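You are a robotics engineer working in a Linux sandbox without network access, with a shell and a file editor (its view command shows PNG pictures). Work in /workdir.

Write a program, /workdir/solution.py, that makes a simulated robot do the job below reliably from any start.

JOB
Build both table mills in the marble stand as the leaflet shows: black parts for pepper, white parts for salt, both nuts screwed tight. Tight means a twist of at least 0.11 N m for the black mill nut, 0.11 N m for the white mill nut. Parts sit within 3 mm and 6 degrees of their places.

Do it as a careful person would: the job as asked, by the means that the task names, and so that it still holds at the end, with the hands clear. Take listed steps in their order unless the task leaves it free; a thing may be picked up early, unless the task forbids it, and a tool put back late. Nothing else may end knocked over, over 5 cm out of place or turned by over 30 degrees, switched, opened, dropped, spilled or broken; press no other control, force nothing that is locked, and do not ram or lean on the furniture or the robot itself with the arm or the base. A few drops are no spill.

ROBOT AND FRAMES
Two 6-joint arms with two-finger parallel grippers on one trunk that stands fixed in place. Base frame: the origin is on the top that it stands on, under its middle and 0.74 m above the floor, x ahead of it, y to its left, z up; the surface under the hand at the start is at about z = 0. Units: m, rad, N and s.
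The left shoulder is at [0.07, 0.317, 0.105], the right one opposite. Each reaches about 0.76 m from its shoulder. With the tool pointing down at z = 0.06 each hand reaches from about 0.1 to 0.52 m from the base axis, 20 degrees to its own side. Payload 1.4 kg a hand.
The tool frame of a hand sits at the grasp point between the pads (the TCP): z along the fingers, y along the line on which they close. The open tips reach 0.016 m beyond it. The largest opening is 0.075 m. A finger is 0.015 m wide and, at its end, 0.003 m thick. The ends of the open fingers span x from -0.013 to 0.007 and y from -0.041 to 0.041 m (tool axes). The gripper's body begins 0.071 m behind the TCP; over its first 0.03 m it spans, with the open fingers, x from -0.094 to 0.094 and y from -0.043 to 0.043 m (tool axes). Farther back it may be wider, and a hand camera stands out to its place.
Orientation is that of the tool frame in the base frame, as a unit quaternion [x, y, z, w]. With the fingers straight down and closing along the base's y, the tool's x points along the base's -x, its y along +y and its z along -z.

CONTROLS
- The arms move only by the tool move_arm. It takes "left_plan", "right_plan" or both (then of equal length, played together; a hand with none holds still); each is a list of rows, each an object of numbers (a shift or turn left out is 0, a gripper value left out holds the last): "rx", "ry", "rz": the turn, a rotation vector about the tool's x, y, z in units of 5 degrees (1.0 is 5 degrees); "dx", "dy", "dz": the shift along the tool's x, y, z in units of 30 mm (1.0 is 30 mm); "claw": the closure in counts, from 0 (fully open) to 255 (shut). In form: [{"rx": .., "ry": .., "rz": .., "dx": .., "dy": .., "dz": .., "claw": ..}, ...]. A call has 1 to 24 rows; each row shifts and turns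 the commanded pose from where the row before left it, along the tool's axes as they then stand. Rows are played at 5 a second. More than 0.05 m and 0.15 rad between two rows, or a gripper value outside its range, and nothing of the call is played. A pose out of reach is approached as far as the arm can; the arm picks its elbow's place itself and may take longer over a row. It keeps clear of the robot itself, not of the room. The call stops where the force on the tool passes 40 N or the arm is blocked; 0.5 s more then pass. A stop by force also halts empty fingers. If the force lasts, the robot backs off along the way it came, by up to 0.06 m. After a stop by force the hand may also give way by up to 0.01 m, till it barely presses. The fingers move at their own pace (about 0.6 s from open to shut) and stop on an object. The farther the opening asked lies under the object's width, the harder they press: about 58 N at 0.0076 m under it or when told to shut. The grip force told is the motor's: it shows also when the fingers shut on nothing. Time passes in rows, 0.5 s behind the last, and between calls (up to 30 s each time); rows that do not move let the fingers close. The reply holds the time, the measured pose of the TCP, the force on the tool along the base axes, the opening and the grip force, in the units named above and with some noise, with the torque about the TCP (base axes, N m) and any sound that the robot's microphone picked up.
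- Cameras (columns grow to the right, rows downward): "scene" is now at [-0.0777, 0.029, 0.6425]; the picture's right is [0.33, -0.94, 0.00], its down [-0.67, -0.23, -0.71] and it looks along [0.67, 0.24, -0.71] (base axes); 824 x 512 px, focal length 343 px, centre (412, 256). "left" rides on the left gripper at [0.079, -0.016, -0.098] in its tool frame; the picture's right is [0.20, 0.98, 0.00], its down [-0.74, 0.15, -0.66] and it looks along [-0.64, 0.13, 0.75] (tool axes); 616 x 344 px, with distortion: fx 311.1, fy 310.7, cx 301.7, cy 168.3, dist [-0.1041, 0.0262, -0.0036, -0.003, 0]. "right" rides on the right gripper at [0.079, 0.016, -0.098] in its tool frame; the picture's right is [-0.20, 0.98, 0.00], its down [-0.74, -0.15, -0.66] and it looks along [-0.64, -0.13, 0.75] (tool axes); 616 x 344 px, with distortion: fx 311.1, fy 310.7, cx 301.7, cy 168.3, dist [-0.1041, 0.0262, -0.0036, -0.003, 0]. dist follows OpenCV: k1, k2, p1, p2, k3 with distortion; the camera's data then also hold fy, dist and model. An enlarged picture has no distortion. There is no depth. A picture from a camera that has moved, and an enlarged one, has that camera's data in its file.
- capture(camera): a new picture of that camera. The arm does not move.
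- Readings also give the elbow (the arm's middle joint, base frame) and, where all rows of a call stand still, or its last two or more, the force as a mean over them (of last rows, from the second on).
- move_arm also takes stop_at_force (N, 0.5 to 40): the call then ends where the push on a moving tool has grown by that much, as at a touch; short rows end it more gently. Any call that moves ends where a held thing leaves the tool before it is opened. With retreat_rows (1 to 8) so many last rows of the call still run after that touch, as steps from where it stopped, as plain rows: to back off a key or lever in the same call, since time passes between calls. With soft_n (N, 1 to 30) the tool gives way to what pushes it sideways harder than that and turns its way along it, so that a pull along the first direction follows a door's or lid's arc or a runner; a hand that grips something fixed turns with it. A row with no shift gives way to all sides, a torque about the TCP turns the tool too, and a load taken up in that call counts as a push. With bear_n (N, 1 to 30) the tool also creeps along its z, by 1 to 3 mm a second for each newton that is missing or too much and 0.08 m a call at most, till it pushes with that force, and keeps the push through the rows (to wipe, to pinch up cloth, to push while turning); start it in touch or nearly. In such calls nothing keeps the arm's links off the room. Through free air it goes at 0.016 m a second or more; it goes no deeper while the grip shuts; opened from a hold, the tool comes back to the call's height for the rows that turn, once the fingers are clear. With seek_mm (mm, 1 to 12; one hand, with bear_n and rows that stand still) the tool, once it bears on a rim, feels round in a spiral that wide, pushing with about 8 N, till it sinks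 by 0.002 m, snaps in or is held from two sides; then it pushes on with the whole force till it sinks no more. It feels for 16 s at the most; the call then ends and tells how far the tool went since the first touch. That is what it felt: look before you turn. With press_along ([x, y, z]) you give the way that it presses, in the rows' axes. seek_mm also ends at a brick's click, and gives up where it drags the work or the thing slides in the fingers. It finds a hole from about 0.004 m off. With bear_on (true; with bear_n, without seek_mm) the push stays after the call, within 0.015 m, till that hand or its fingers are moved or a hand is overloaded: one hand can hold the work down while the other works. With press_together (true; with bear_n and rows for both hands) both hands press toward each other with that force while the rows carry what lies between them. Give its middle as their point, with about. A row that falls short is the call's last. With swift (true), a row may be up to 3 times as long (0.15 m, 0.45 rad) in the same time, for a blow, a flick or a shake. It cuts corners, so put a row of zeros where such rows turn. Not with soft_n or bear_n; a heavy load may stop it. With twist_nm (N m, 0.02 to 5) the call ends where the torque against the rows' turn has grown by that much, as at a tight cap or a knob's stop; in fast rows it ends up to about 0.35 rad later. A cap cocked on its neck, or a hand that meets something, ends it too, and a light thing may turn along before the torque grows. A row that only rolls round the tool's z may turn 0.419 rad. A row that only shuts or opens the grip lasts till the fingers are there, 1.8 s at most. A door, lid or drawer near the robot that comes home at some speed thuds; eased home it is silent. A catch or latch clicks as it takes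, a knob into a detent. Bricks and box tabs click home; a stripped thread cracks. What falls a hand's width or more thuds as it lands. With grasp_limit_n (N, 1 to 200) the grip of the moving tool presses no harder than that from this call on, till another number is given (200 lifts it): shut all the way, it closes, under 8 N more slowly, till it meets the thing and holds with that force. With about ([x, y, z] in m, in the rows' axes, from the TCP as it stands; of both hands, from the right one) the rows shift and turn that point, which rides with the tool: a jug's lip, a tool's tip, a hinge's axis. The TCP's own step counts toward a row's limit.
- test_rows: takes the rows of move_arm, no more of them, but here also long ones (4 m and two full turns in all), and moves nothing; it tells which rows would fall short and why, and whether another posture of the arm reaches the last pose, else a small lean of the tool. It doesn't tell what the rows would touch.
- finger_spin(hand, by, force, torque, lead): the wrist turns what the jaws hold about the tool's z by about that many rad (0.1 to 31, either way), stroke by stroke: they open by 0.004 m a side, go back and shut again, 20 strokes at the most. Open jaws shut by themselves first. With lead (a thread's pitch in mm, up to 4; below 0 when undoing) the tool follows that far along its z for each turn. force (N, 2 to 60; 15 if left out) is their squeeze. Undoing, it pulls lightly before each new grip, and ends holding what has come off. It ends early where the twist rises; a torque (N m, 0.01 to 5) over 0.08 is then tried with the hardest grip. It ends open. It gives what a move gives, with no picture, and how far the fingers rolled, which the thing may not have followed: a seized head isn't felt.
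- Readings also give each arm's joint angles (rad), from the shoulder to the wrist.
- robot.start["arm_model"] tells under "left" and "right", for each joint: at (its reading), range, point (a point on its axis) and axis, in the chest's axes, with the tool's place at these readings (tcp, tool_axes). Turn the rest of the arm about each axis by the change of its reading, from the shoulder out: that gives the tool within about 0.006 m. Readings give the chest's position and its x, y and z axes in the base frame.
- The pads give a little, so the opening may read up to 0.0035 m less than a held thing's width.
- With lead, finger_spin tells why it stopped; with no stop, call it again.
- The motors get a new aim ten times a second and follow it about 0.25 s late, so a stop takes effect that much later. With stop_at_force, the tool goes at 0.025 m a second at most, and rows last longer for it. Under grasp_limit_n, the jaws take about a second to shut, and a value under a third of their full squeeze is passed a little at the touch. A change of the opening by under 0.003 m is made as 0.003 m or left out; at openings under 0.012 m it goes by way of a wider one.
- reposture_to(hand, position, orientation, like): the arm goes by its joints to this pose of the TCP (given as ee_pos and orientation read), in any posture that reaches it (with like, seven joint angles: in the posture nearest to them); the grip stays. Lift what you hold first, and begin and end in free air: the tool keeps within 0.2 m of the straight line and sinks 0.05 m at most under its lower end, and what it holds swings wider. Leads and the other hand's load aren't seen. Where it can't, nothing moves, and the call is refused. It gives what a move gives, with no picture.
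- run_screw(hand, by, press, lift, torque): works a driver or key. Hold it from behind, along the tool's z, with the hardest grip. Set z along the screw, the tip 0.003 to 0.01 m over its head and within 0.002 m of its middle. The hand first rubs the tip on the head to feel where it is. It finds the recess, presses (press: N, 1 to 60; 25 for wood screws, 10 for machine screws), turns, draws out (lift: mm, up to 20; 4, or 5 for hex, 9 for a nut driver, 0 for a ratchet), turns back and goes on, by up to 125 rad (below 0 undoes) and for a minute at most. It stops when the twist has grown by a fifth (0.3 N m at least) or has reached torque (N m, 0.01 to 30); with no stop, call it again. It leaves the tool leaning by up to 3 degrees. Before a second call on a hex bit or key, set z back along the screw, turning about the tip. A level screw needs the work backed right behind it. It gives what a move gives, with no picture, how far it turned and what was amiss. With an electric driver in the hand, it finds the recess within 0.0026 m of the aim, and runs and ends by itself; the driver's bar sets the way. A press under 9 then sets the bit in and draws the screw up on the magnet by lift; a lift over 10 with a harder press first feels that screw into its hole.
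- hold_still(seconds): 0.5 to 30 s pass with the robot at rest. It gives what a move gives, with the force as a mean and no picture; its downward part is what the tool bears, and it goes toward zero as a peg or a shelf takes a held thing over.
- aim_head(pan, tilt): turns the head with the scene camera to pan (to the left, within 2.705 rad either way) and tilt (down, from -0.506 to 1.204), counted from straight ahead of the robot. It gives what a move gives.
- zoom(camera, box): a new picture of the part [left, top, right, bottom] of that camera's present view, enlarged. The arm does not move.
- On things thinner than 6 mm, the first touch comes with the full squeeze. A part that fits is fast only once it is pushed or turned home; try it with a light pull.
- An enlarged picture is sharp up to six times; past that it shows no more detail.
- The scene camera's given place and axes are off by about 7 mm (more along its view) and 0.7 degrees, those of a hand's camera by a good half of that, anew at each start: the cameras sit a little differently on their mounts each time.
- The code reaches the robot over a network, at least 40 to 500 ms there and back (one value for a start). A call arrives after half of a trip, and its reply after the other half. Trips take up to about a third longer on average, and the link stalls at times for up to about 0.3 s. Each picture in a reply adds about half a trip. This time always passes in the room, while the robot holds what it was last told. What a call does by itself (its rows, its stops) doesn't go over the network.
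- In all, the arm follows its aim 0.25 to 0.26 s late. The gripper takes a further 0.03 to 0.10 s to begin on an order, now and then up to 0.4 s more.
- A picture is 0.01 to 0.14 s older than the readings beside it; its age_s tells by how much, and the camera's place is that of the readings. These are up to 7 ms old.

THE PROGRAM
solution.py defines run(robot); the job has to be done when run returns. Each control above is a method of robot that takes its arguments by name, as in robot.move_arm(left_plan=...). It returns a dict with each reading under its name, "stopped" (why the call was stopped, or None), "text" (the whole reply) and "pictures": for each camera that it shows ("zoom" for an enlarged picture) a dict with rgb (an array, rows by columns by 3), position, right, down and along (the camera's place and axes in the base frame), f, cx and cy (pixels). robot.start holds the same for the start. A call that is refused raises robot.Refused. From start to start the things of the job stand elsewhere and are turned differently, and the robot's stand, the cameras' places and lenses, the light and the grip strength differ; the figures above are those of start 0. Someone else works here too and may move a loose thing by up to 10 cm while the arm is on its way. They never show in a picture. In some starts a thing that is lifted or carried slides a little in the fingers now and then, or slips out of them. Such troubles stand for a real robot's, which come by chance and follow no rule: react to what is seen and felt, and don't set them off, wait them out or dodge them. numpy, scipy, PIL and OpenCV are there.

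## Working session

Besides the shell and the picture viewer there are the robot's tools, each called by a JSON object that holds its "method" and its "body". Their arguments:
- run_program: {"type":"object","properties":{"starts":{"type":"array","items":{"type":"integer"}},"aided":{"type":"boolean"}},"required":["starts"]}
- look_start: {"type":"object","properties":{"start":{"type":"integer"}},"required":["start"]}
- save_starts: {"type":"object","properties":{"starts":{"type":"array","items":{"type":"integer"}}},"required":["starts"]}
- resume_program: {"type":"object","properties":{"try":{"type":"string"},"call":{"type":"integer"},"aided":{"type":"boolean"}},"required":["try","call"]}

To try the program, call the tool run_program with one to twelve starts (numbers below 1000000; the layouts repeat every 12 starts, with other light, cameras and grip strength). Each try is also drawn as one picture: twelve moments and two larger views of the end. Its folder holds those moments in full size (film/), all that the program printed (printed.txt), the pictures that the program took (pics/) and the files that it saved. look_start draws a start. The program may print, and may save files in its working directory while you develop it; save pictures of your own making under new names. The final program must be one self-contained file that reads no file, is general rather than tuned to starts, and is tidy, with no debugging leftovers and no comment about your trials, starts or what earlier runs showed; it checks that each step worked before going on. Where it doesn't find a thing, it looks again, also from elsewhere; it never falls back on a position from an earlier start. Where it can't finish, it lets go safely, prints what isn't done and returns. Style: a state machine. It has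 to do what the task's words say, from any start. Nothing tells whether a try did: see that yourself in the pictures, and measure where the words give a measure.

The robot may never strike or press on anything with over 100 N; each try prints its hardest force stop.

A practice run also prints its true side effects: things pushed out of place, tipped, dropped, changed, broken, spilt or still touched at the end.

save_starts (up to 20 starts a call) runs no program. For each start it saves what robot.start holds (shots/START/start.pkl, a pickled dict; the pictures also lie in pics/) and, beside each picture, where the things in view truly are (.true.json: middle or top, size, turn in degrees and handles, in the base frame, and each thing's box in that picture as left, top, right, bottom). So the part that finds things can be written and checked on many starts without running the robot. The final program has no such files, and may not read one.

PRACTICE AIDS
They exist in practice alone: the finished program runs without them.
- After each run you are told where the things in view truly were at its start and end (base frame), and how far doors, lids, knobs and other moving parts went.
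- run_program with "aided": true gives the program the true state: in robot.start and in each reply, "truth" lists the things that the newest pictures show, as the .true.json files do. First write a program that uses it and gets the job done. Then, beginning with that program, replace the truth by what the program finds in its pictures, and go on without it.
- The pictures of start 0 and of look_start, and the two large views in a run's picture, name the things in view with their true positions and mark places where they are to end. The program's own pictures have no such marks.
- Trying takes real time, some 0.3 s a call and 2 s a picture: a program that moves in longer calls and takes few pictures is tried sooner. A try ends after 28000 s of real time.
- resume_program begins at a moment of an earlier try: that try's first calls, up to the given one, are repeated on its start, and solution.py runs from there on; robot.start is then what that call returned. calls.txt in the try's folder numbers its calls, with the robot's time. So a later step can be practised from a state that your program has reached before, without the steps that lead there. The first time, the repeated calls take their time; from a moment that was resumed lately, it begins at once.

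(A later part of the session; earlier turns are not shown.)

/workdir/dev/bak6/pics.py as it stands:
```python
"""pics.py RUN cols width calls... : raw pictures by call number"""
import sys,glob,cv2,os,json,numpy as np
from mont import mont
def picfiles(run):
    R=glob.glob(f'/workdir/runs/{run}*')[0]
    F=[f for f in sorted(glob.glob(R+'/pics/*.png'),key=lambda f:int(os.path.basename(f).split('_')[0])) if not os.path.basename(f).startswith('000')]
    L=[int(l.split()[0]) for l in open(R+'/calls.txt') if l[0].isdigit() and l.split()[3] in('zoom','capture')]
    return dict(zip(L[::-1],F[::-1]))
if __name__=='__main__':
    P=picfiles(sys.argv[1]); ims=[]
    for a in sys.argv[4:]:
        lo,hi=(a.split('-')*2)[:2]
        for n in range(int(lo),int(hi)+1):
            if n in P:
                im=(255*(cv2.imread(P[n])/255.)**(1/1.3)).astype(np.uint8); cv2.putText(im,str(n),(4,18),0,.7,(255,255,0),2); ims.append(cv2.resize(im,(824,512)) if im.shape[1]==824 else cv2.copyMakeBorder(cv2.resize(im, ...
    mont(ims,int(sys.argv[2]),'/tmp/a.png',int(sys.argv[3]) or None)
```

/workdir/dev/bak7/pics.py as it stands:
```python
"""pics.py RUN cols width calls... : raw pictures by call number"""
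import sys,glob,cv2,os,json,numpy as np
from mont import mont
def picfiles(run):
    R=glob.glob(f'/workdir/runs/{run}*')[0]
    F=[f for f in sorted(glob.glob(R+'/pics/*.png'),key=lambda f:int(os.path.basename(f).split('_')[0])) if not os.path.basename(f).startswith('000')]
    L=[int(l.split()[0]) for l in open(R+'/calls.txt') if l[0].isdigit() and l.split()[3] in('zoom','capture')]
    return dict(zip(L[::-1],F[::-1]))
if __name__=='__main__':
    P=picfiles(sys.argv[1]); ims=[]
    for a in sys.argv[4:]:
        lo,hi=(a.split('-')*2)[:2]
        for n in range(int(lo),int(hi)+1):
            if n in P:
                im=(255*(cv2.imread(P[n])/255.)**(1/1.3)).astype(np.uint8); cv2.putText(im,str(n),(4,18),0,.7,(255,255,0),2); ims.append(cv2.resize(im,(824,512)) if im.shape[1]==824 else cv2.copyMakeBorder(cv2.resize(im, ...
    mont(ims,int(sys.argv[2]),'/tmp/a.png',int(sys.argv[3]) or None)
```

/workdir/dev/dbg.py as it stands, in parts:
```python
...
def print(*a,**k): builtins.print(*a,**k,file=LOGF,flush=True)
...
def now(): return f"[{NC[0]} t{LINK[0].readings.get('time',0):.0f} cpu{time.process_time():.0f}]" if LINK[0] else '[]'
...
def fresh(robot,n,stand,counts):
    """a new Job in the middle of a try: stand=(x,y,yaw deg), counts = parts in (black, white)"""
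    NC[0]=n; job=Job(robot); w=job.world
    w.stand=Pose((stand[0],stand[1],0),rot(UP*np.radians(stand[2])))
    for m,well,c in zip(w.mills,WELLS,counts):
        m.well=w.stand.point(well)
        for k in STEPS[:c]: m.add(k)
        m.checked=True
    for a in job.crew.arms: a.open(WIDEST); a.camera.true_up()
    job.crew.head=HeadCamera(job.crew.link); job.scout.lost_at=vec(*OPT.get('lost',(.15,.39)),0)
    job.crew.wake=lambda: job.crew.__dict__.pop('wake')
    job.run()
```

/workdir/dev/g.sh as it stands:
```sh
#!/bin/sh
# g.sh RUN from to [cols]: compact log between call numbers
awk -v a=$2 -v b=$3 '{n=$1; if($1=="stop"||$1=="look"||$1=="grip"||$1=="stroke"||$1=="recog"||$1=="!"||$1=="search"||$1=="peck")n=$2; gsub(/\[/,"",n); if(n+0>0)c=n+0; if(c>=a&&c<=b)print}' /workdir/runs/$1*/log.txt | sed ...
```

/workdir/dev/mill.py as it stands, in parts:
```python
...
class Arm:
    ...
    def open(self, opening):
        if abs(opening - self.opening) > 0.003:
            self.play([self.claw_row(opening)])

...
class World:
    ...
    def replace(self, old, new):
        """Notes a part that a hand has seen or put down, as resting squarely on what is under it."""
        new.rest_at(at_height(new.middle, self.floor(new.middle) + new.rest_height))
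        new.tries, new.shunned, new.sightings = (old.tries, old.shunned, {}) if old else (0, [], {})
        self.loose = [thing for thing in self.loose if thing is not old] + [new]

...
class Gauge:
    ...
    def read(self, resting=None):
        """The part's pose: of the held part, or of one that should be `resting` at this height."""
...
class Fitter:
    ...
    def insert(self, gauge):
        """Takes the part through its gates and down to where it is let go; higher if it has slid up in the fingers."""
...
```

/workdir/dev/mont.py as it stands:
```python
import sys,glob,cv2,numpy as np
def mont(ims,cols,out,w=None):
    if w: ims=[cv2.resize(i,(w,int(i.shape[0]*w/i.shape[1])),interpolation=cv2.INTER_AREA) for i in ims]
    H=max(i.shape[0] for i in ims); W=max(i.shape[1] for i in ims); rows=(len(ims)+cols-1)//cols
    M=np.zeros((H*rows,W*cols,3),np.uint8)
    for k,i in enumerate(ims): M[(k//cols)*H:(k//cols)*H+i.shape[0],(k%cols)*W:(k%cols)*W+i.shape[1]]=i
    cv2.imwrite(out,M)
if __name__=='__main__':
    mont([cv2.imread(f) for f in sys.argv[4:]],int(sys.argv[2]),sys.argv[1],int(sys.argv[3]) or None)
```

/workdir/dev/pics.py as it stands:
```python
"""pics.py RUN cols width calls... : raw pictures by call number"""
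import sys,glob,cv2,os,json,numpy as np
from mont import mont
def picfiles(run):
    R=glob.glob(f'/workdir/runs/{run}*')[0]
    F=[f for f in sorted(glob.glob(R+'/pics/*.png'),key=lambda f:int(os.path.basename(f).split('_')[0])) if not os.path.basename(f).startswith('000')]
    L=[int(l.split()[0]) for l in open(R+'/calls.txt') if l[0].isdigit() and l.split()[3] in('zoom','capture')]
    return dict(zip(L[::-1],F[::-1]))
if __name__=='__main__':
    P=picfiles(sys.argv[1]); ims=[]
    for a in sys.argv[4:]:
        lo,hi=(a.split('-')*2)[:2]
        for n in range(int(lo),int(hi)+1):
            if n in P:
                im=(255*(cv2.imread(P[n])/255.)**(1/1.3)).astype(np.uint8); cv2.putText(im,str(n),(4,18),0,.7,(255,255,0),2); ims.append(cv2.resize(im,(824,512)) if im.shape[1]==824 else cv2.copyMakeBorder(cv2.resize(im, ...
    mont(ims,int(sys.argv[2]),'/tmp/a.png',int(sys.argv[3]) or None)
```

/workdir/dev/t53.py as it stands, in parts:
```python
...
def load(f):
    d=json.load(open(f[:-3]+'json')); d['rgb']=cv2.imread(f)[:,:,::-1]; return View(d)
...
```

View /workdir/runs/046_start109/film.png

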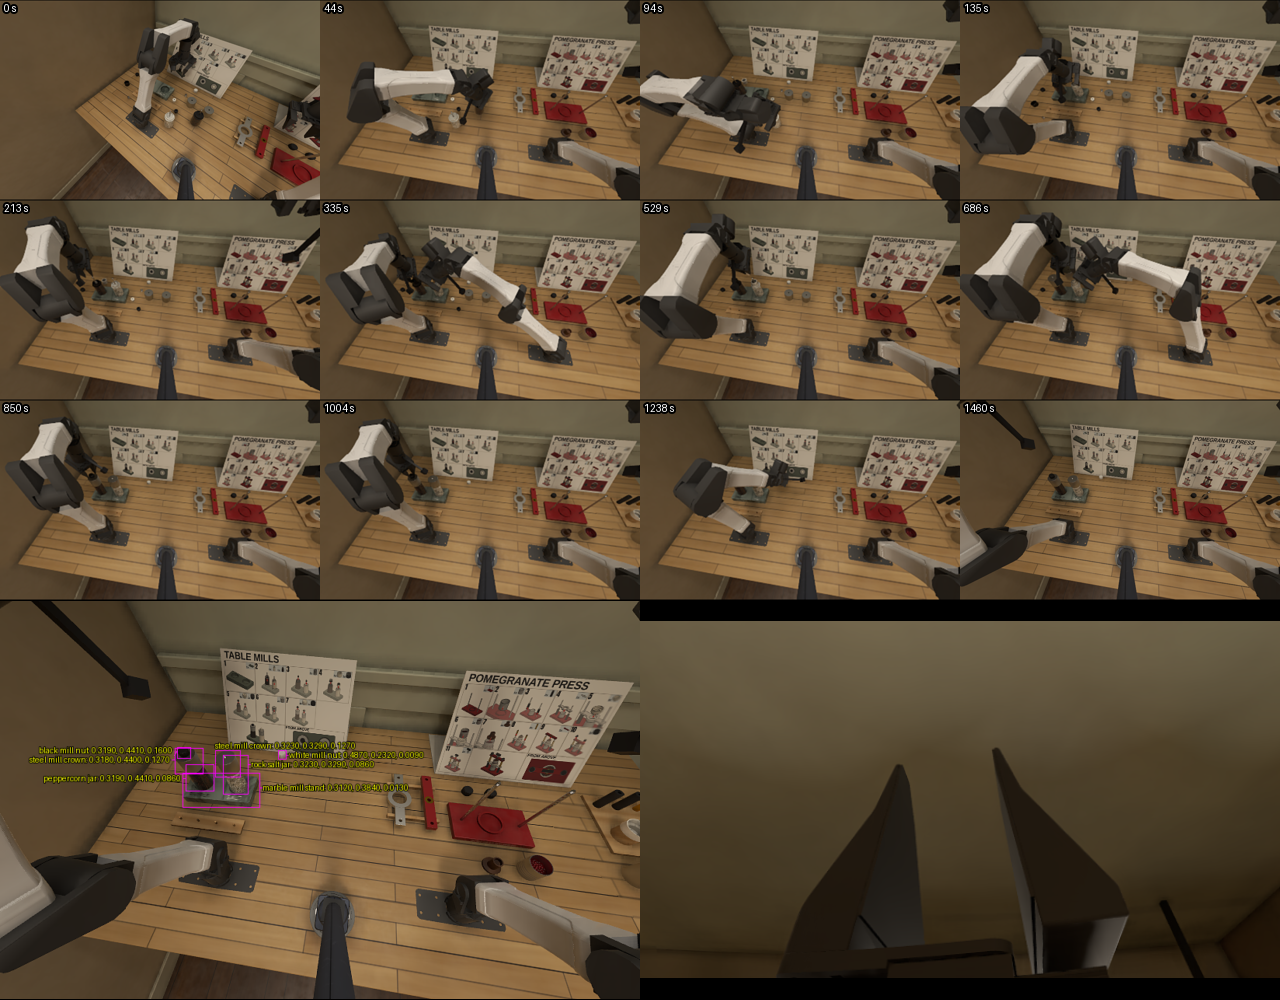

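```bash
cd /workdir/dev; python pics.py 046_start109 4 480 784-796 816-828 846-847 858
```

```text
(no output)
```

View /tmp/a.png

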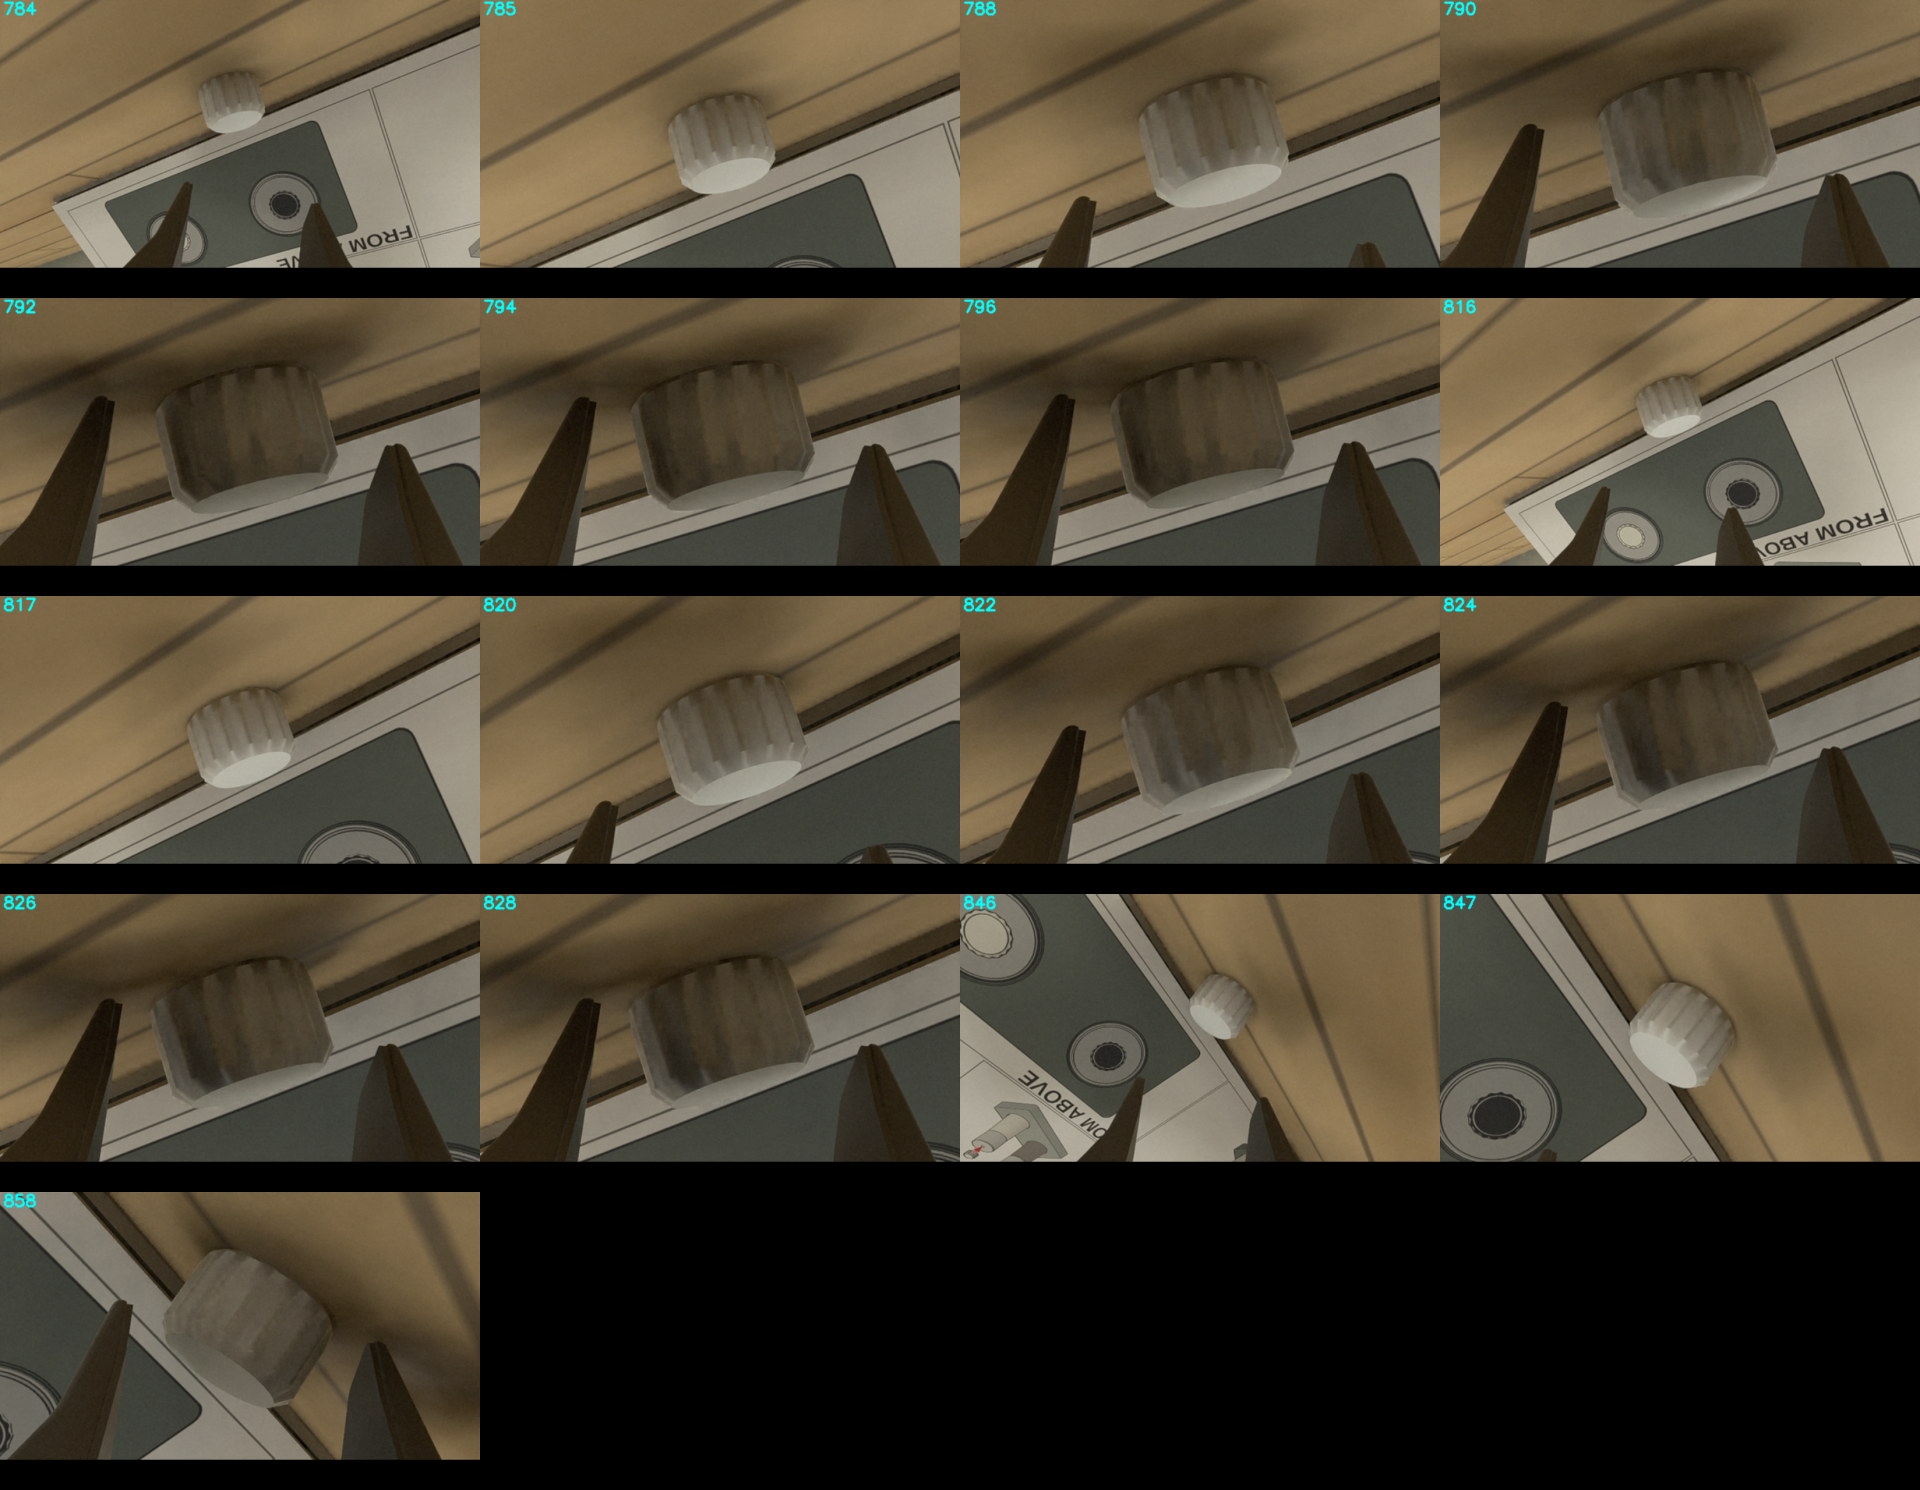

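```bash
cd /workdir/dev; python - <<'E'
import re
s=open('dbg.py').read()
s=s.replace("        m.checked=True\n    for a in job.crew.arms","        m.checked=True; m.tight=c==6\n    for a in job.crew.arms")
open('dbg.py','w').write(s)
E
cat > /workdir/solution.py <<'F'
import sys; sys.path.insert(0,'/workdir/dev')
import mill, dbg, traceback
dbg.OPT.update(pkl=True,snap=True,cap=781+120)
def run(robot):
    try: dbg.fresh(robot,781,(0.312,0.384,-88),(6,5))
    except Exception as e: dbg.print(traceback.format_exc()); print(repr(e))
    finally: dbg.print(dbg.now(),'END')
F
sed -n 16,31p dbg.py; sed -n 95,135p dbg.py
```

```text
def call(self,control,**a):
    LINK[0]=self; NC[0]+=1
    if NC[0]>OPT.get('cap',1e9): raise RuntimeError('cap')
    r=_call(self,control,**a)
    if control=='test_rows': T['why']=r['text']
    if control in('zoom','capture'):
        T['last']=r.get('truth')
        if 'all' in T: T['all'].update({(o['name'],tuple(np.round(o['centre'],2))):o for o in r.get('truth') or []})
    elif control!='test_rows' and any(w in r.get('text','') for w in('reach','meet','thud','crack','click')):
        print('   !',NC[0],[l for l in r['text'].split('\n') if any(w in l for w in('reach','meet','thud','crack','click'))])
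    if control=='move_arm' and r.get('stopped') and OPT['verbose']:
        h='left' if 'left_plan' in a else 'right'
        print('      stop',NC[0],r['stopped'][11:].replace('(left hand)','')[:34],np.array(r[h+'_wrist_force']))
    return r
Link.call=call
def now(): return f"[{NC[0]} t{LINK[0].readings.get('time',0):.0f} cpu{time.process_time():.0f}]" if LINK[0] else '[]'
@wrap_method(Picker,'recognise')
def _(old,self,arm,thing):
    try: return old(self,arm,thing)
    finally:
        F=self.fits
        draw(F[0][1].view,[F[0][1]],f'recog {F[0][0]} {F[0][1].score:.2f}')
        print('    recog',NC[0],' '.join(f"{k}{f.pose.axis[2]:+.1f}:{f.score:.2f}/{f.evidence:.2f}" for k,f in F[:4]),'pale',round(F[0][1].paleness(),2),'det',round(F[0][1].detail().mean(),2),'off',(F[0][1].pose.on_axis(F[0][1].shape.height/2)-thing.middle)*1000)
@wrap_method(Picker,'look')
def _(old,self,arm,shape,guess,*a,**k):
    f=old(self,arm,shape,guess,*a,**k); draw(f.view,[f],f'look {f.score:.2f}')
    if OPT['verbose']: print('      look',NC[0],f'{f.score:.2f} d{f.detail().mean():.1f}',arm.pose.local(f.pose.p)*1000)
    return f
@wrap_method(Arm,'review_grip')
def _(old,self,*a):
    g=self.grip; f=old(self,*a)
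    if f: draw(f.view,[f],f'grip {f.score:.2f}')
    if OPT['verbose'] and (not a or not f or norm(g.p-self.grip.p)>.0015): print('      grip',NC[0],g.p*1000,'->',self.grip.p*1000,self.grip.axis,'w',self.opening,f and round(f.score,2))
    return f
def relyaw():
    L=T.get('last') or []; N=[o for o in L if kc(o) and kc(o)[0]=='nut' and o['centre'][2]>.1]
    return [(o['name'][0],(o['yaw']-j['yaw'])%360,j['yaw']) for o in N for j in L if kc(j)==('jar',kc(o)[1])]
Fitter.report=lambda self,h,firm,stopped: print('    stroke',NC[0],round(h*1000,2),round(firm),stopped,round(getattr(self,'turned',0),2),self.arm.reading('wrist_force'),self.arm.reading('wrist_torque').tolist(),relyaw())
@wrap_method(Scout,'search')
def _(old,self):
    n=len(self.blind); t=time.process_time(); r=old(self); print('    search',NC[0],r,n,'->',len(self.blind),[str(t) for t in self.world.loose[-2:]],round(time.process_time()-t,1)); return r
# ---- snapshots for resume
@wrap_method(Job,'choose')
def _(old,self):
    L=self.crew.link; r,L.robot=L.robot,None; rd=L.readings; L.readings={k:v for k,v in rd.items() if k not in('pictures','arm_model')}
    g,self.scout.last_glance=self.scout.last_glance,None
    os.makedirs('snap',exist_ok=True)
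    ft,self.scout.first_tones=self.scout.first_tones,None
    if not os.path.exists('snap/first.npy') and ft is not None: np.save('snap/first.npy',ft.astype(np.float16))
    if OPT.get('snap') and 'wake' not in self.__dict__: pickle.dump(self,open(f'snap/{NC[0]}.pkl','wb'))
    L.robot=r; L.readings=rd; self.scout.last_glance=g; self.scout.first_tones=ft
    return old(self)
def resume(robot,run,n,state='choose'):
    import glob
    job=pickle.load(open(glob.glob(f'/workdir/runs/{run}*/snap/{n}.pkl')[0],'rb')); job.crew.link.robot=robot; NC[0]=n; LINK[0]=job.crew.link
    F=glob.glob(f'/workdir/runs/{run}*/snap/first.npy'); job.scout.first_tones=np.load(F[0]).astype(np.float32) if F else None
    job.scout.unchanged=lambda: (job.scout.__dict__.pop('unchanged'),setattr(job.scout,'last_glance',job.scout.glance()),True)[2]
```

{"method": "resume_program", "body": {"try": "046_start109", "call": 781, "aided": true}}

```text
start 109: the program ran to its end; ended at 1216 s after 120 calls; force stops 0; side effects: none; picture: runs/047_start109/film.png
truly, at the start (base frame, m): marble mill stand middle [0.312, 0.384, 0.013], turned -88.0 degrees; peppercorn jar middle [0.242, 0.067, 0.074], turned -109.0 degrees; mill spring middle [0.375, 0.201, 0.008], turned 155.0 degrees; black grinding ring middle [0.216, 0.576, 0.012], turned -27.0 degrees; black grinding cone middle [0.235, 0.187, 0.01], turned -142.0 degrees; steel mill crown middle [0.332, 0.037, 0.025], turned -16.0 degrees; rock salt jar middle [0.148, 0.178, 0.074], turned 73.0 degrees; mill spring middle [0.14, 0.485, 0.008], turned 35.0 degrees; white grinding ring middle [0.413, 0.468, 0.012], turned 43.0 degrees; white grinding cone middle [0.294, 0.238, 0.01], turned 167.0 degrees;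 steel mill crown middle [0.333, 0.143, 0.025], turned 11.0 degrees; black mill nut middle [0.325, 0.584, 0.009], turned -145.0 degrees; white mill nut middle [0.447, 0.168, 0.009], turned 34.0 degrees; red crossbar middle [0.35, -0.25, 0.021], turned 0.0 degrees; black thumb nut middle [0.415, -0.38, 0.009], turned -180.0 degrees; bar rest middle [0.35, -0.205, 0.007], turned 0.0 degrees
truly, at the end (base frame, m): marble mill stand middle [0.312, 0.384, 0.013], turned -88.0 degrees; peppercorn jar middle [0.319, 0.441, 0.086], turned -176.0 degrees; steel mill crown middle [0.322, 0.328, 0.127], turned -35.0 degrees; rock salt jar middle [0.322, 0.328, 0.086], turned 31.0 degrees; steel mill crown middle [0.318, 0.44, 0.127], turned -33.0 degrees; black mill nut middle [0.319, 0.441, 0.16], turned 113.0 degrees; white mill nut middle [0.322, 0.328, 0.162], turned -29.0 degrees; mill parts board middle [0.195, 0.385, 0.01], turned -90.0 degrees; leaflet middle [0.581, 0.221, 0.133], turned -91.0 degrees
RuntimeError('cap')
```

```bash
cd /workdir/dev; sh g.sh 047 781 850 200 | head -60; ls ../runs/047*/snap; python - <<'E'
import glob,pickle,numpy as np
F=sorted(glob.glob('/workdir/runs/047*/ov/*.pkl'))
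for f in F[:2]:
    d=pickle.load(open(f,'rb')); print(f,d['txt'],[(o['name'],np.round(o['centre'],3),o.get('size')) for o in d['truth'] or []])
E
```

```text
[789 t1017 cpu2] WAKE
[789 t1017 cpu2] SURVEY
 stand [313.7 385.5] -88.0 lack [] clutter 10 nuw0.95
[804 t1027 cpu7] PICK left white nut [450. 169.3 8.5] lean 0.48 side 0.0 open 0.046 hold 0.005
 recog 807 nut+1.0:0.83/0.85 nut+1.0:0.83/0.84 nut-1.0:0.61/0.61 pale 2.31 det 0.57 off [-9.2 -0.9 -5.7]
 look 810 0.73 d0.4 [-1.8 3.2 52.8]
 look 812 0.68 d0.4 [0.5 2.6 32.8]
 look 814 0.66 d0.3 [-0.3 0.3 21.4]
 grip 817 [-0.3 0. 21.4] -> [-1.3 0.4 23.6] [-0.4 -0. -0.9] w 0.0245 0.83
[817 t1041 cpu8] DELIVER
 826 G [2.9 1.1 179.7] 3.9 true [3. 2. 179.5 4. 0.] l[2.7 1. 179.8]0.76/0.75 r[2.6 0.2 179.7]0.68/0.76 h0.73[1.5 -0.2 180.8] e[2. -1.6 174.8]
 830 G [-2.5 1.9 160.5] 0.8 true [-2. 2. 160.5 1. 0.] l[-2.7 1.7 160.7]0.76/0.79 r[-3.1 0.9 160.6]0.69/0.75 h0.76[-4.5 -0.1 161.] e[-1.5 2. 161.3]
 834 G [-1.4 1.4 157.] 0.5 true [-1. 2. 156.5 0. 0.] l[-1.4 1.4 156.9]0.78/0.80 r[-1.2 1.6 156.9]0.69/0.71 h0.69[-3.3 -0.5 158.3] e[-1.1 0.4 156.7]
 838 G [0.3 0.1 154.7] 0.5 true [1. 1. 154.5 0. 0.] l[0.3 0.3 154.6]0.79/0.80 r[0. -0.2 154.8]0.70/0.72 h0.75[-2.3 -2.2 155.5] e[0.7 0.3 154.9]
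 842 G [-0.2 -0.3 146.] 0.2 true [0. 0. 145.5 0. 0.] l[-0. -0. 145.7]0.86/0.75 r[-0.3 -0.4 146.]0.72/0.71 h0.73[-2.7 -2.5 146.5] e[-0.3 0.8 145.7]
 peck 842 ok [-0.2 -0.3] play 1.2 next [0. 0.]
 848 G [0.1 -0.3 145.7] 0.2 true [1. 0. 145.5 1. 1.] l[-0.3 0. 145.8]0.76/0.77 r[0.3 -0.2 145.9]0.71/0.79 h0.61[-0.3 -0.2 145.9] e[1.7 -2.5 150.3]
801.pkl
first.npy
/workdir/runs/047_start109/ov/0807_0.pkl recog nut 0.83 [('marble mill stand', array([0.312, 0.384, 0.013]), [0.21, 0.1, 0.026]), ('peppercorn jar', array([0.319, 0.441, 0.086]), [0.056, 0.056, 0.148]), ('steel mill crown', array([0.323, 0.329, 0.127]), [0.054, 0.054, 0.05]), ('rock salt jar', array([0.323, 0.329, 0.086]), [0.056, 0.056, 0.148]), ('steel mill crown', array([0.318, 0.44 , 0.127]), [0.054, 0.054, 0.05]), ('black mill nut', array([0.319, 0.441, 0.16 ]), [0.026, 0.026, 0.017]), ('white mill nut', array([0.447, 0.168, 0.009]), [0.026, 0.026, 0.017]), ('leaflet', array([0.581, 0.221, 0.133]), [0.42, 0.193, 0.265]), ('mill parts board', array([0.195, 0.385, 0.01 ]), [0.21, 0.044, 0.02]), ('funnel bridge', array([ 0.35 , -0.165,  0.018]), [0.184, 0.07, 0.01]), ('bar rest', array([ 0.35 , -0.205,  0.007]), [0.126, 0.15, 0.014]), ('red crossbar', array([ 0.35 , -0.25 ,  0.021]), [0.184, 0.028, 0.014])]
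/workdir/runs/047_start109/ov/0810_1.pkl look 0.73 [('marble mill stand', array([0.312, 0.384, 0.013]), [0.21, 0.1, 0.026]), ('peppercorn jar', array([0.319, 0.441, 0.086]), [0.056, 0.056, 0.148]), ('steel mill crown', array([0.323, 0.329, 0.127]), [0.054, 0.054, 0.05]), ('rock salt jar', array([0.323, 0.329, 0.086]), [0.056, 0.056, 0.148]), ('steel mill crown', array([0.318, 0.44 , 0.127]), [0.054, 0.054, 0.05]), ('black mill nut', array([0.319, 0.441, 0.16 ]), [0.026, 0.026, 0.017]), ('white mill nut', array([0.447, 0.168, 0.009]), [0.026, 0.026, 0.017]), ('leaflet', array([0.581, 0.221, 0.133]), [0.42, 0.193, 0.265]), ('mill parts board', array([0.195, 0.385, 0.01 ]), [0.21, 0.044, 0.02]), ('funnel bridge', array([ 0.35 , -0.165,  0.018]), [0.184, 0.07, 0.01]), ('bar rest', array([ 0.35 , -0.205,  0.007]), [0.126, 0.15, 0.014]), ('red crossbar', array([ 0.35 , -0.25 ,  0.021]), [0.184, 0.028, 0.014])]
```

```bash
cd /workdir/dev; grep -n "^class HeadCamera" -A62 p3_arm.py; grep -n "^class Camera" -A50 p3_arm.py; sed -n 1,94p p5_survey.py; cat emu.py | head -50; ls ../runs/046_start109/pics | head -50 | tr '\n' ' '; head -30 ../runs/046_start109/calls.txt | awk '{printf "%s:%s ",$1,$4}'
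```

```text
140:class HeadCamera(Camera):
141-    """Looks down on the whole table; the plates under the arms show how far off its given place is."""
142-
143-    def __init__(self, link):
144-        link.call("aim_head", pan=0.15, tilt=1.0)
145-        super().__init__(link, "scene")
146-        view = self.look(PLATES.corners, 0.03)
147-        fit = Fit(view, PLATES, ORIGIN, 0.015, vec(0.03, 0.012, 0.025), pivot=view.eye[2]).run(6)
148-        if fit.score > 0.5:
149-            self.error = fit.pose
150-
151-
152-class HandCamera(Camera):
153-    """Its pictures are placed by the arm's readings and by `shift`, its measured offset on the mount."""
154-
155-    def __init__(self, arm):
156-        super().__init__(arm.link, arm.name)
157-        self.arm, self.first_pose, self.shift, self.trust = arm, arm.pose, np.zeros(3), 0.6
158-        self.place = arm.pose.local(self.whole.eye)
159-        self.sight = unit(self.whole.axes[2] - 0.2 * self.whole.axes[1]) @ arm.pose.R
160-
161-    def nominal(self, points):
162-        return self.first_pose.point(self.arm.pose.local(super().nominal(points)) - self.shift)
163-
164-    def mounting_error(self):
165-        return self.arm.pose.R @ self.shift
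166-
167-    def frames(self, local):
168-        """Whether points, given in the tool's frame, show in the picture beyond the fingers."""
169-        pixels = self.whole.project(self.first_pose.point(local))
170-        return self.whole.holds(pixels, 30) & (pixels[..., 1] < 0.6 * self.whole.size[1])
171-
172-    def with_bearings(self, landmarks, screens):
173-        """A copy, good while the arm stands, whose error is measured by known (shape, pose) pairs if they show."""
174-        view = self.enlarge(self.whole.size / 2, 1.0)
175-        middle = Pose(view.on_plane(view.size * (0.5, 0.35)))
176-        fit = rough_fit(view, Group([(shape, middle.inverse() * pose) for shape, pose in landmarks]), middle, screens)
177-        camera = copy.copy(self)
178-        camera.error = fit.pose * middle.inverse() if fit.score > 0.55 else ORIGIN
179-        return camera
180-
181-    def true_up(self):
182-        """Measures the camera's offset by where it sees its own fingertips; the clearest measurement holds."""
183-        pose = self.arm.pose
184-        view = self.look(pose.point(vec(0, 0, -0.005)), 0.045)
185-        fit = Fit(view, fingertips(self.arm.opening), pose, 0.005, 0.005).run(2)
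186-        if fit.score > self.trust:
187-            self.trust, self.shift = fit.score, self.shift - pose.local(fit.pose.p)
188-
189-
190-class Arm:
191-    """Moves one arm through poses that are given as the readings give them."""
192-
193-    STEP, TURN = 0.035, 0.13
194-
195-    def __init__(self, link, name, side):
196-        self.link, self.name, self.chain = link, name, Chain(side)
197-        self.camera = HandCamera(self)
198-        self.load = None        # the Thing in the fingers
199-        self.grip = self.first_grip = None      # its pose in the tool's frame: now, and as it was taken
200-
201-    def reading(self, what):
202-        return np.array(self.link.readings[f"{self.name}_{what}"], float)
109:class Camera:
110-    """Takes enlarged pictures of chosen spots. `error` is where, by its given place, it sees the base frame."""
111-
112-    def __init__(self, link, name):
113-        self.link, self.name, self.error = link, name, ORIGIN
114-        self.whole = View(link.call("capture", camera=name)["pictures"][name])
115-
116-    def nominal(self, points):
117-        """Where these points would have to be for the first picture to show them as the next one will."""
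118-        return self.error.point(points)
119-
120-    def mounting_error(self):
121-        return np.zeros(3)
122-
123-    def enlarge(self, pixel, times):
124-        half = self.whole.size / (2 * np.clip(times, 1.0, 6.0))
125-        middle = np.clip(pixel, half, self.whole.size - half)
126-        box = [float(v) for v in (*(middle - half), *(middle + half))]
127-        view = View(self.link.call("zoom", camera=self.name, box=box)["pictures"]["zoom"])
128-        view.eye, view.axes = self.error.local(view.eye + self.mounting_error()), view.axes @ self.error.R
129-        return view
130-
131-    def look(self, points, border):
132-        """A picture that holds these points and `border` (m) around them."""
133-        points = self.nominal(np.atleast_2d(points))
134-        pixels = self.whole.project(points)
135-        pad = border * self.whole.f / max(self.whole.depth(points).min(), 0.03)
136-        low, high = pixels.min(axis=0) - pad, pixels.max(axis=0) + pad
137-        return self.enlarge((low + high) / 2, (self.whole.size / (high - low)).min())
138-
139-
140-class HeadCamera(Camera):
141-    """Looks down on the whole table; the plates under the arms show how far off its given place is."""
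142-
143-    def __init__(self, link):
144-        link.call("aim_head", pan=0.15, tilt=1.0)
145-        super().__init__(link, "scene")
146-        view = self.look(PLATES.corners, 0.03)
147-        fit = Fit(view, PLATES, ORIGIN, 0.015, vec(0.03, 0.012, 0.025), pivot=view.eye[2]).run(6)
148-        if fit.score > 0.5:
149-            self.error = fit.pose
150-
151-
152-class HandCamera(Camera):
153-    """Its pictures are placed by the arm's readings and by `shift`, its measured offset on the mount."""
154-
155-    def __init__(self, arm):
156-        super().__init__(arm.link, arm.name)
157-        self.arm, self.first_pose, self.shift, self.trust = arm, arm.pose, np.zeros(3), 0.6
158-        self.place = arm.pose.local(self.whole.eye)
159-        self.sight = unit(self.whole.axes[2] - 0.2 * self.whole.axes[1]) @ arm.pose.R


# ---------------------------------------------------------------------------------- the survey

class TopView(View):
    """A camera's whole view, laid flat on the table in cells of 1 mm, and what in it is not wood."""

    FAR, LEFT, ROWS, COLUMNS = 0.85, 0.85, 950, 1560

    def __init__(self, camera, tiles):
        size = camera.whole.size
        views = (camera.enlarge((vec(i, j) + 0.5) * size / tiles, tiles) for i in range(tiles) for j in range(tiles))
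        first = next(views)
        eye = first.eye
        super().__init__(dict(rgb=np.zeros((self.ROWS, self.COLUMNS, 3), np.float32), position=eye, f=eye[2] / MM,
                              right=(0, -1, 0), down=(-1, 0, 0), along=-UP,
                              cx=(self.LEFT - eye[1]) / MM, cy=(self.FAR - eye[0]) / MM))
        self.x, self.y = self.FAR - (np.arange(self.ROWS) + 0.5) * MM, self.LEFT - (np.arange(self.COLUMNS) + 0.5) * MM
        self.seen = np.zeros((self.ROWS, self.COLUMNS), bool)
        for view in itertools.chain([first], views):
            self.lay_in(view)
        self.tell_from_wood()

    def lay_in(self, view):
        lens = np.array([[view.f, 0, view.centre[0]], [0, view.f, view.centre[1]], [0, 0, 1]])
        to_pixels = lens @ view.axes @ np.c_[(0, -MM, 0), (-MM, 0, 0), vec(self.x[0], self.y[0], 0) - view.eye]
        flat, inside = (cv2.warpPerspective(image, to_pixels, (self.COLUMNS, self.ROWS), borderMode=border,
                                            flags=cv2.INTER_LINEAR | cv2.WARP_INVERSE_MAP)
                        for image, border in ((view.rgb, cv2.BORDER_REPLICATE),
                                              (np.ones(view.rgb.shape[:2], np.float32), cv2.BORDER_CONSTANT)))
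        along = view.axes[2]
        inside = (inside > 0) & (self.x[:, None] * along[0] > view.eye @ along - self.y * along[1])
        self.rgb[inside] = flat[inside]
        self.seen |= inside

    def tell_from_wood(self):
        smooth = cv2.GaussianBlur(self.rgb, (0, 0), 0.9) + 1.0
        few = smooth[::4, ::4][self.seen[::4, ::4] & (self.x[::4, None] < 0.6) & (np.abs(self.y[::4]) < 0.6)]
        warmth = few[:, 0] / few[:, 2]
        warm = few[(warmth > np.percentile(warmth, 55)) & (norm(few) > np.median(norm(few)))]
        self.wood = unit(np.median(unit(warm), axis=0)).astype(np.float32)
        light = smooth @ self.wood
        tint = norm(smooth - light[..., None] * self.wood) / np.maximum(light, 0.3 * np.median(norm(warm)))
        woody = ((tint < 0.04) & self.seen & (light > 0.3 * np.median(norm(warm))))[::4, ::4].astype(np.float32) + 1e-4
        around = cv2.GaussianBlur(light[::4, ::4] * woody, (0, 0), 6) / cv2.GaussianBlur(woody, (0, 0), 6)
        self.light = light / cv2.resize(around, light.shape[::-1])
        self.green = smooth[..., 1] / smooth[..., 0] / (self.wood[1] / self.wood[0])
        self.red = self.seen & (self.green < 0.6) & (self.light > 0.3)
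        self.foreign = self.seen * np.maximum(np.clip((tint - 0.035) / 0.07, 0, 1),
                                              np.clip((0.58 - self.light) / 0.2, 0, 1))

    def speckle(self):
        """How speckled each cell is, as peppercorns and salt are: 0 for wood, about 1 to 3 for those."""
        gx, gy = self.slopes(1.0)
        self.forget()
        xx, yy, xy = (cv2.GaussianBlur(np.einsum("ijk,ijk->ij", a, b), (0, 0), 3)
                      for a, b in ((gx, gx), (gy, gy), (gx, gy)))
        least = np.maximum((xx + yy) / 2 - np.hypot((xx - yy) / 2, xy), 1e-6)
        return np.log(np.maximum(least / np.median(least[self.seen & (self.foreign < 0.1)]), 1)) / 2

    def tones(self):
        return np.log(cv2.GaussianBlur(self.rgb, (0, 0), 1.2) + 8)

    def shade(self, points):
        return self.sample(self.rgb, self.project(points)).mean() + 1.0

    def shadow(self, solids, grow=0):
        """The cells that these solids cover."""
        mask = np.zeros(self.seen.shape, np.uint8)
        for shape, pose in solids:
            for corners in pose.point(shape.hulls) - self.eye + 0.005 * UP:
                low, high = corners[corners[:, 2] < 0][:, None], corners[corners[:, 2] >= 0]
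                cut = low + (high - low) * low[..., 2:] / (low[..., 2:] - high[:, 2:])
                outline = self.project(np.vstack([low[:, 0], cut.reshape(-1, 3)]) + self.eye - 0.005 * UP)
                if len(outline):
                    cv2.fillConvexPoly(mask, cv2.convexHull(np.round(outline).astype(np.int32)), 1)
        return cv2.dilate(mask, disc(grow)) > 0

    def blobs(self, image, sigma):
        """How much each cell is the middle of a bright round spot of about this size."""
        shrink = max(1, int(sigma / 3))
        small = cv2.GaussianBlur(image.astype(np.float32), (0, 0), sigma)[::shrink, ::shrink]
        xx, yy, xy = (cv2.Sobel(small, cv2.CV_32F, *order) / 4 for order in ((2, 0), (0, 2), (1, 1)))
        roundness = -(xx + yy) / 2 - np.hypot((xx - yy) / 2, xy)
        spread = np.float32([[1 / shrink, 0, 0], [0, 1 / shrink, 0]])
        roundness = cv2.warpAffine(roundness, spread, image.shape[::-1], flags=cv2.INTER_LINEAR | cv2.WARP_INVERSE_MAP)
        return roundness * (sigma / shrink) ** 2

    def patches(self, mask, least):
        """The outlines, as points on the table, of the mask's patches of at least this many cells."""
        outlines = cv2.findContours(mask.astype(np.uint8), cv2.RETR_EXTERNAL, cv2.CHAIN_APPROX_NONE)[0]
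        return [self.on_plane(outline[:, 0].astype(float)) for outline in outlines if cv2.contourArea(outline) >= least]


from vt import *
import functools
@functools.lru_cache(2)
def mosaic(s):
    R=[rec(f'013_start{s}',n) for n in range(18,54)]
    M=np.vstack([np.hstack([R[j*6+i]['pic']['rgb'] for i in range(6)]) for j in range(6)])
    return M,rec(f'013_start{s}',8)['pic'],[rec(f'013_start{s}',n) for n in range(9,18)]
def truth(s):
    T={}
    for n in range(8,18):
        for o in rec(f'013_start{s}',n)['truth']: T[o['name'],tuple(o['centre'])]=o
    import lay
    for o in lay.layout(s%12): T[o['name'],tuple(o['centre'])]=o
    return list(T.values())
class Rob:
    class Refused(Exception): pass
    def __init__(o,s):
        o.s=s; o.M,o.P,o.T=mosaic(s); o.n=0
        o.start=dict(pickle.load(open(f'/workdir/shots/{s%12}/start.pkl','rb'))); o.start.update(rec(f'013_start{s}',8)['state']); o.start['pictures']=dict(o.start['pictures'],scene=o.P)
        for h,n in(('left',3),('right',7)):
            r=rec(f'013_start{s}',n); o.start['pictures'][h]=dict(o.start['pictures'][h],**{k:r['pic'][k] for k in('position','right','down','along')})
    def aim_head(o,**k): return {}
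    def capture(o,camera): return {'pictures':{camera:o.start['pictures'][camera]}}
    def zoom(o,camera,box):
        o.n+=1
        for t in o.T:
            if np.abs(np.array(t['box'])-box).max()<1: return {'pictures':{'zoom':t['pic']}}
        l,t,r,b=np.round(np.array(box)*6).astype(int); k=824*6/(r-l)
        P=dict(o.P,rgb=cv2.resize(o.M[t:b,l:r],(824,512),interpolation=cv2.INTER_AREA),f=o.P['f']*k,cx=(o.P['cx']-l/6)*k,cy=(o.P['cy']-t/6)*k)
        return {'pictures':{'zoom':P}}
if __name__=='__main__':
    for n in (9,10,18,19,25): r=rec('013_start12',n); print(r['box'],{k:v for k,v in r['pic'].items() if k in('f','cx','cy')})
    print({k:v for k,v in rec('013_start12',8)['pic'].items() if k in('f','cx','cy')})
    ims=[]
    for s in (12,15,18,19,20,21):
        h=HeadCamera(Link(Rob(s)),'scene')
        for nm in('spring','ring','cone','nut'):
            L=[o for o in truth(s) if nm in o['name'].split()[-1]][:3 if nm=='nut' else 2]
            for o in (L+L)[:3 if nm=='nut' else 2]:
                v=h.look(o['centre'],.01); u=np.clip(v.project(o['centre']).astype(int),70,v.size.astype(int)-70)
                ims.append(cv2.resize((255*(v.rgb[u[1]-70:u[1]+70,u[0]-70:u[0]+70,::-1]/255)**.75).astype(np.uint8),None,fx=1.5,fy=1.5,interpolation=cv2.INTER_CUBIC))
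    mont(ims,9,'/tmp/a.png')
000_left.json 000_left.png 000_right.json 000_right.png 000_scene.json 000_scene.png 001_left.json 001_left.png 002_right.json 002_right.png 004_zoom.json 004_zoom.png 007_zoom.json 007_zoom.png 009_zoom.json 009_zoom.png 012_zoom.json 012_zoom.png 014_scene.json 014_scene.png 015_zoom.json 015_zoom.png 016_zoom.json 016_zoom.png 017_zoom.json 017_zoom.png 018_zoom.json 018_zoom.png 019_zoom.json 019_zoom.png 020_zoom.json 020_zoom.png 021_zoom.json 021_zoom.png 022_zoom.json 022_zoom.png 023_zoom.json 023_zoom.png 024_zoom.json 024_zoom.png 025_zoom.json 025_zoom.png 026_zoom.json 026_zoom.png 028_zoom.json 028_zoom.png 029_zoom.json 029_zoom.png 030_zoom.json 030_zoom.png 1:capture 2:capture 3:move_arm 4:zoom 5:move_arm 6:zoom 7:move_arm 8:zoom 9:move_arm 10:zoom 11:aim_head 12:capture 13:zoom 14:zoom 15:zoom 16:zoom 17:zoom 18:zoom 19:zoom 20:zoom 21:zoom 22:zoom 23:zoom 24:zoom 25:zoom 26:zoom 27:zoom 28:zoom 29:zoom 30:zoom 
```

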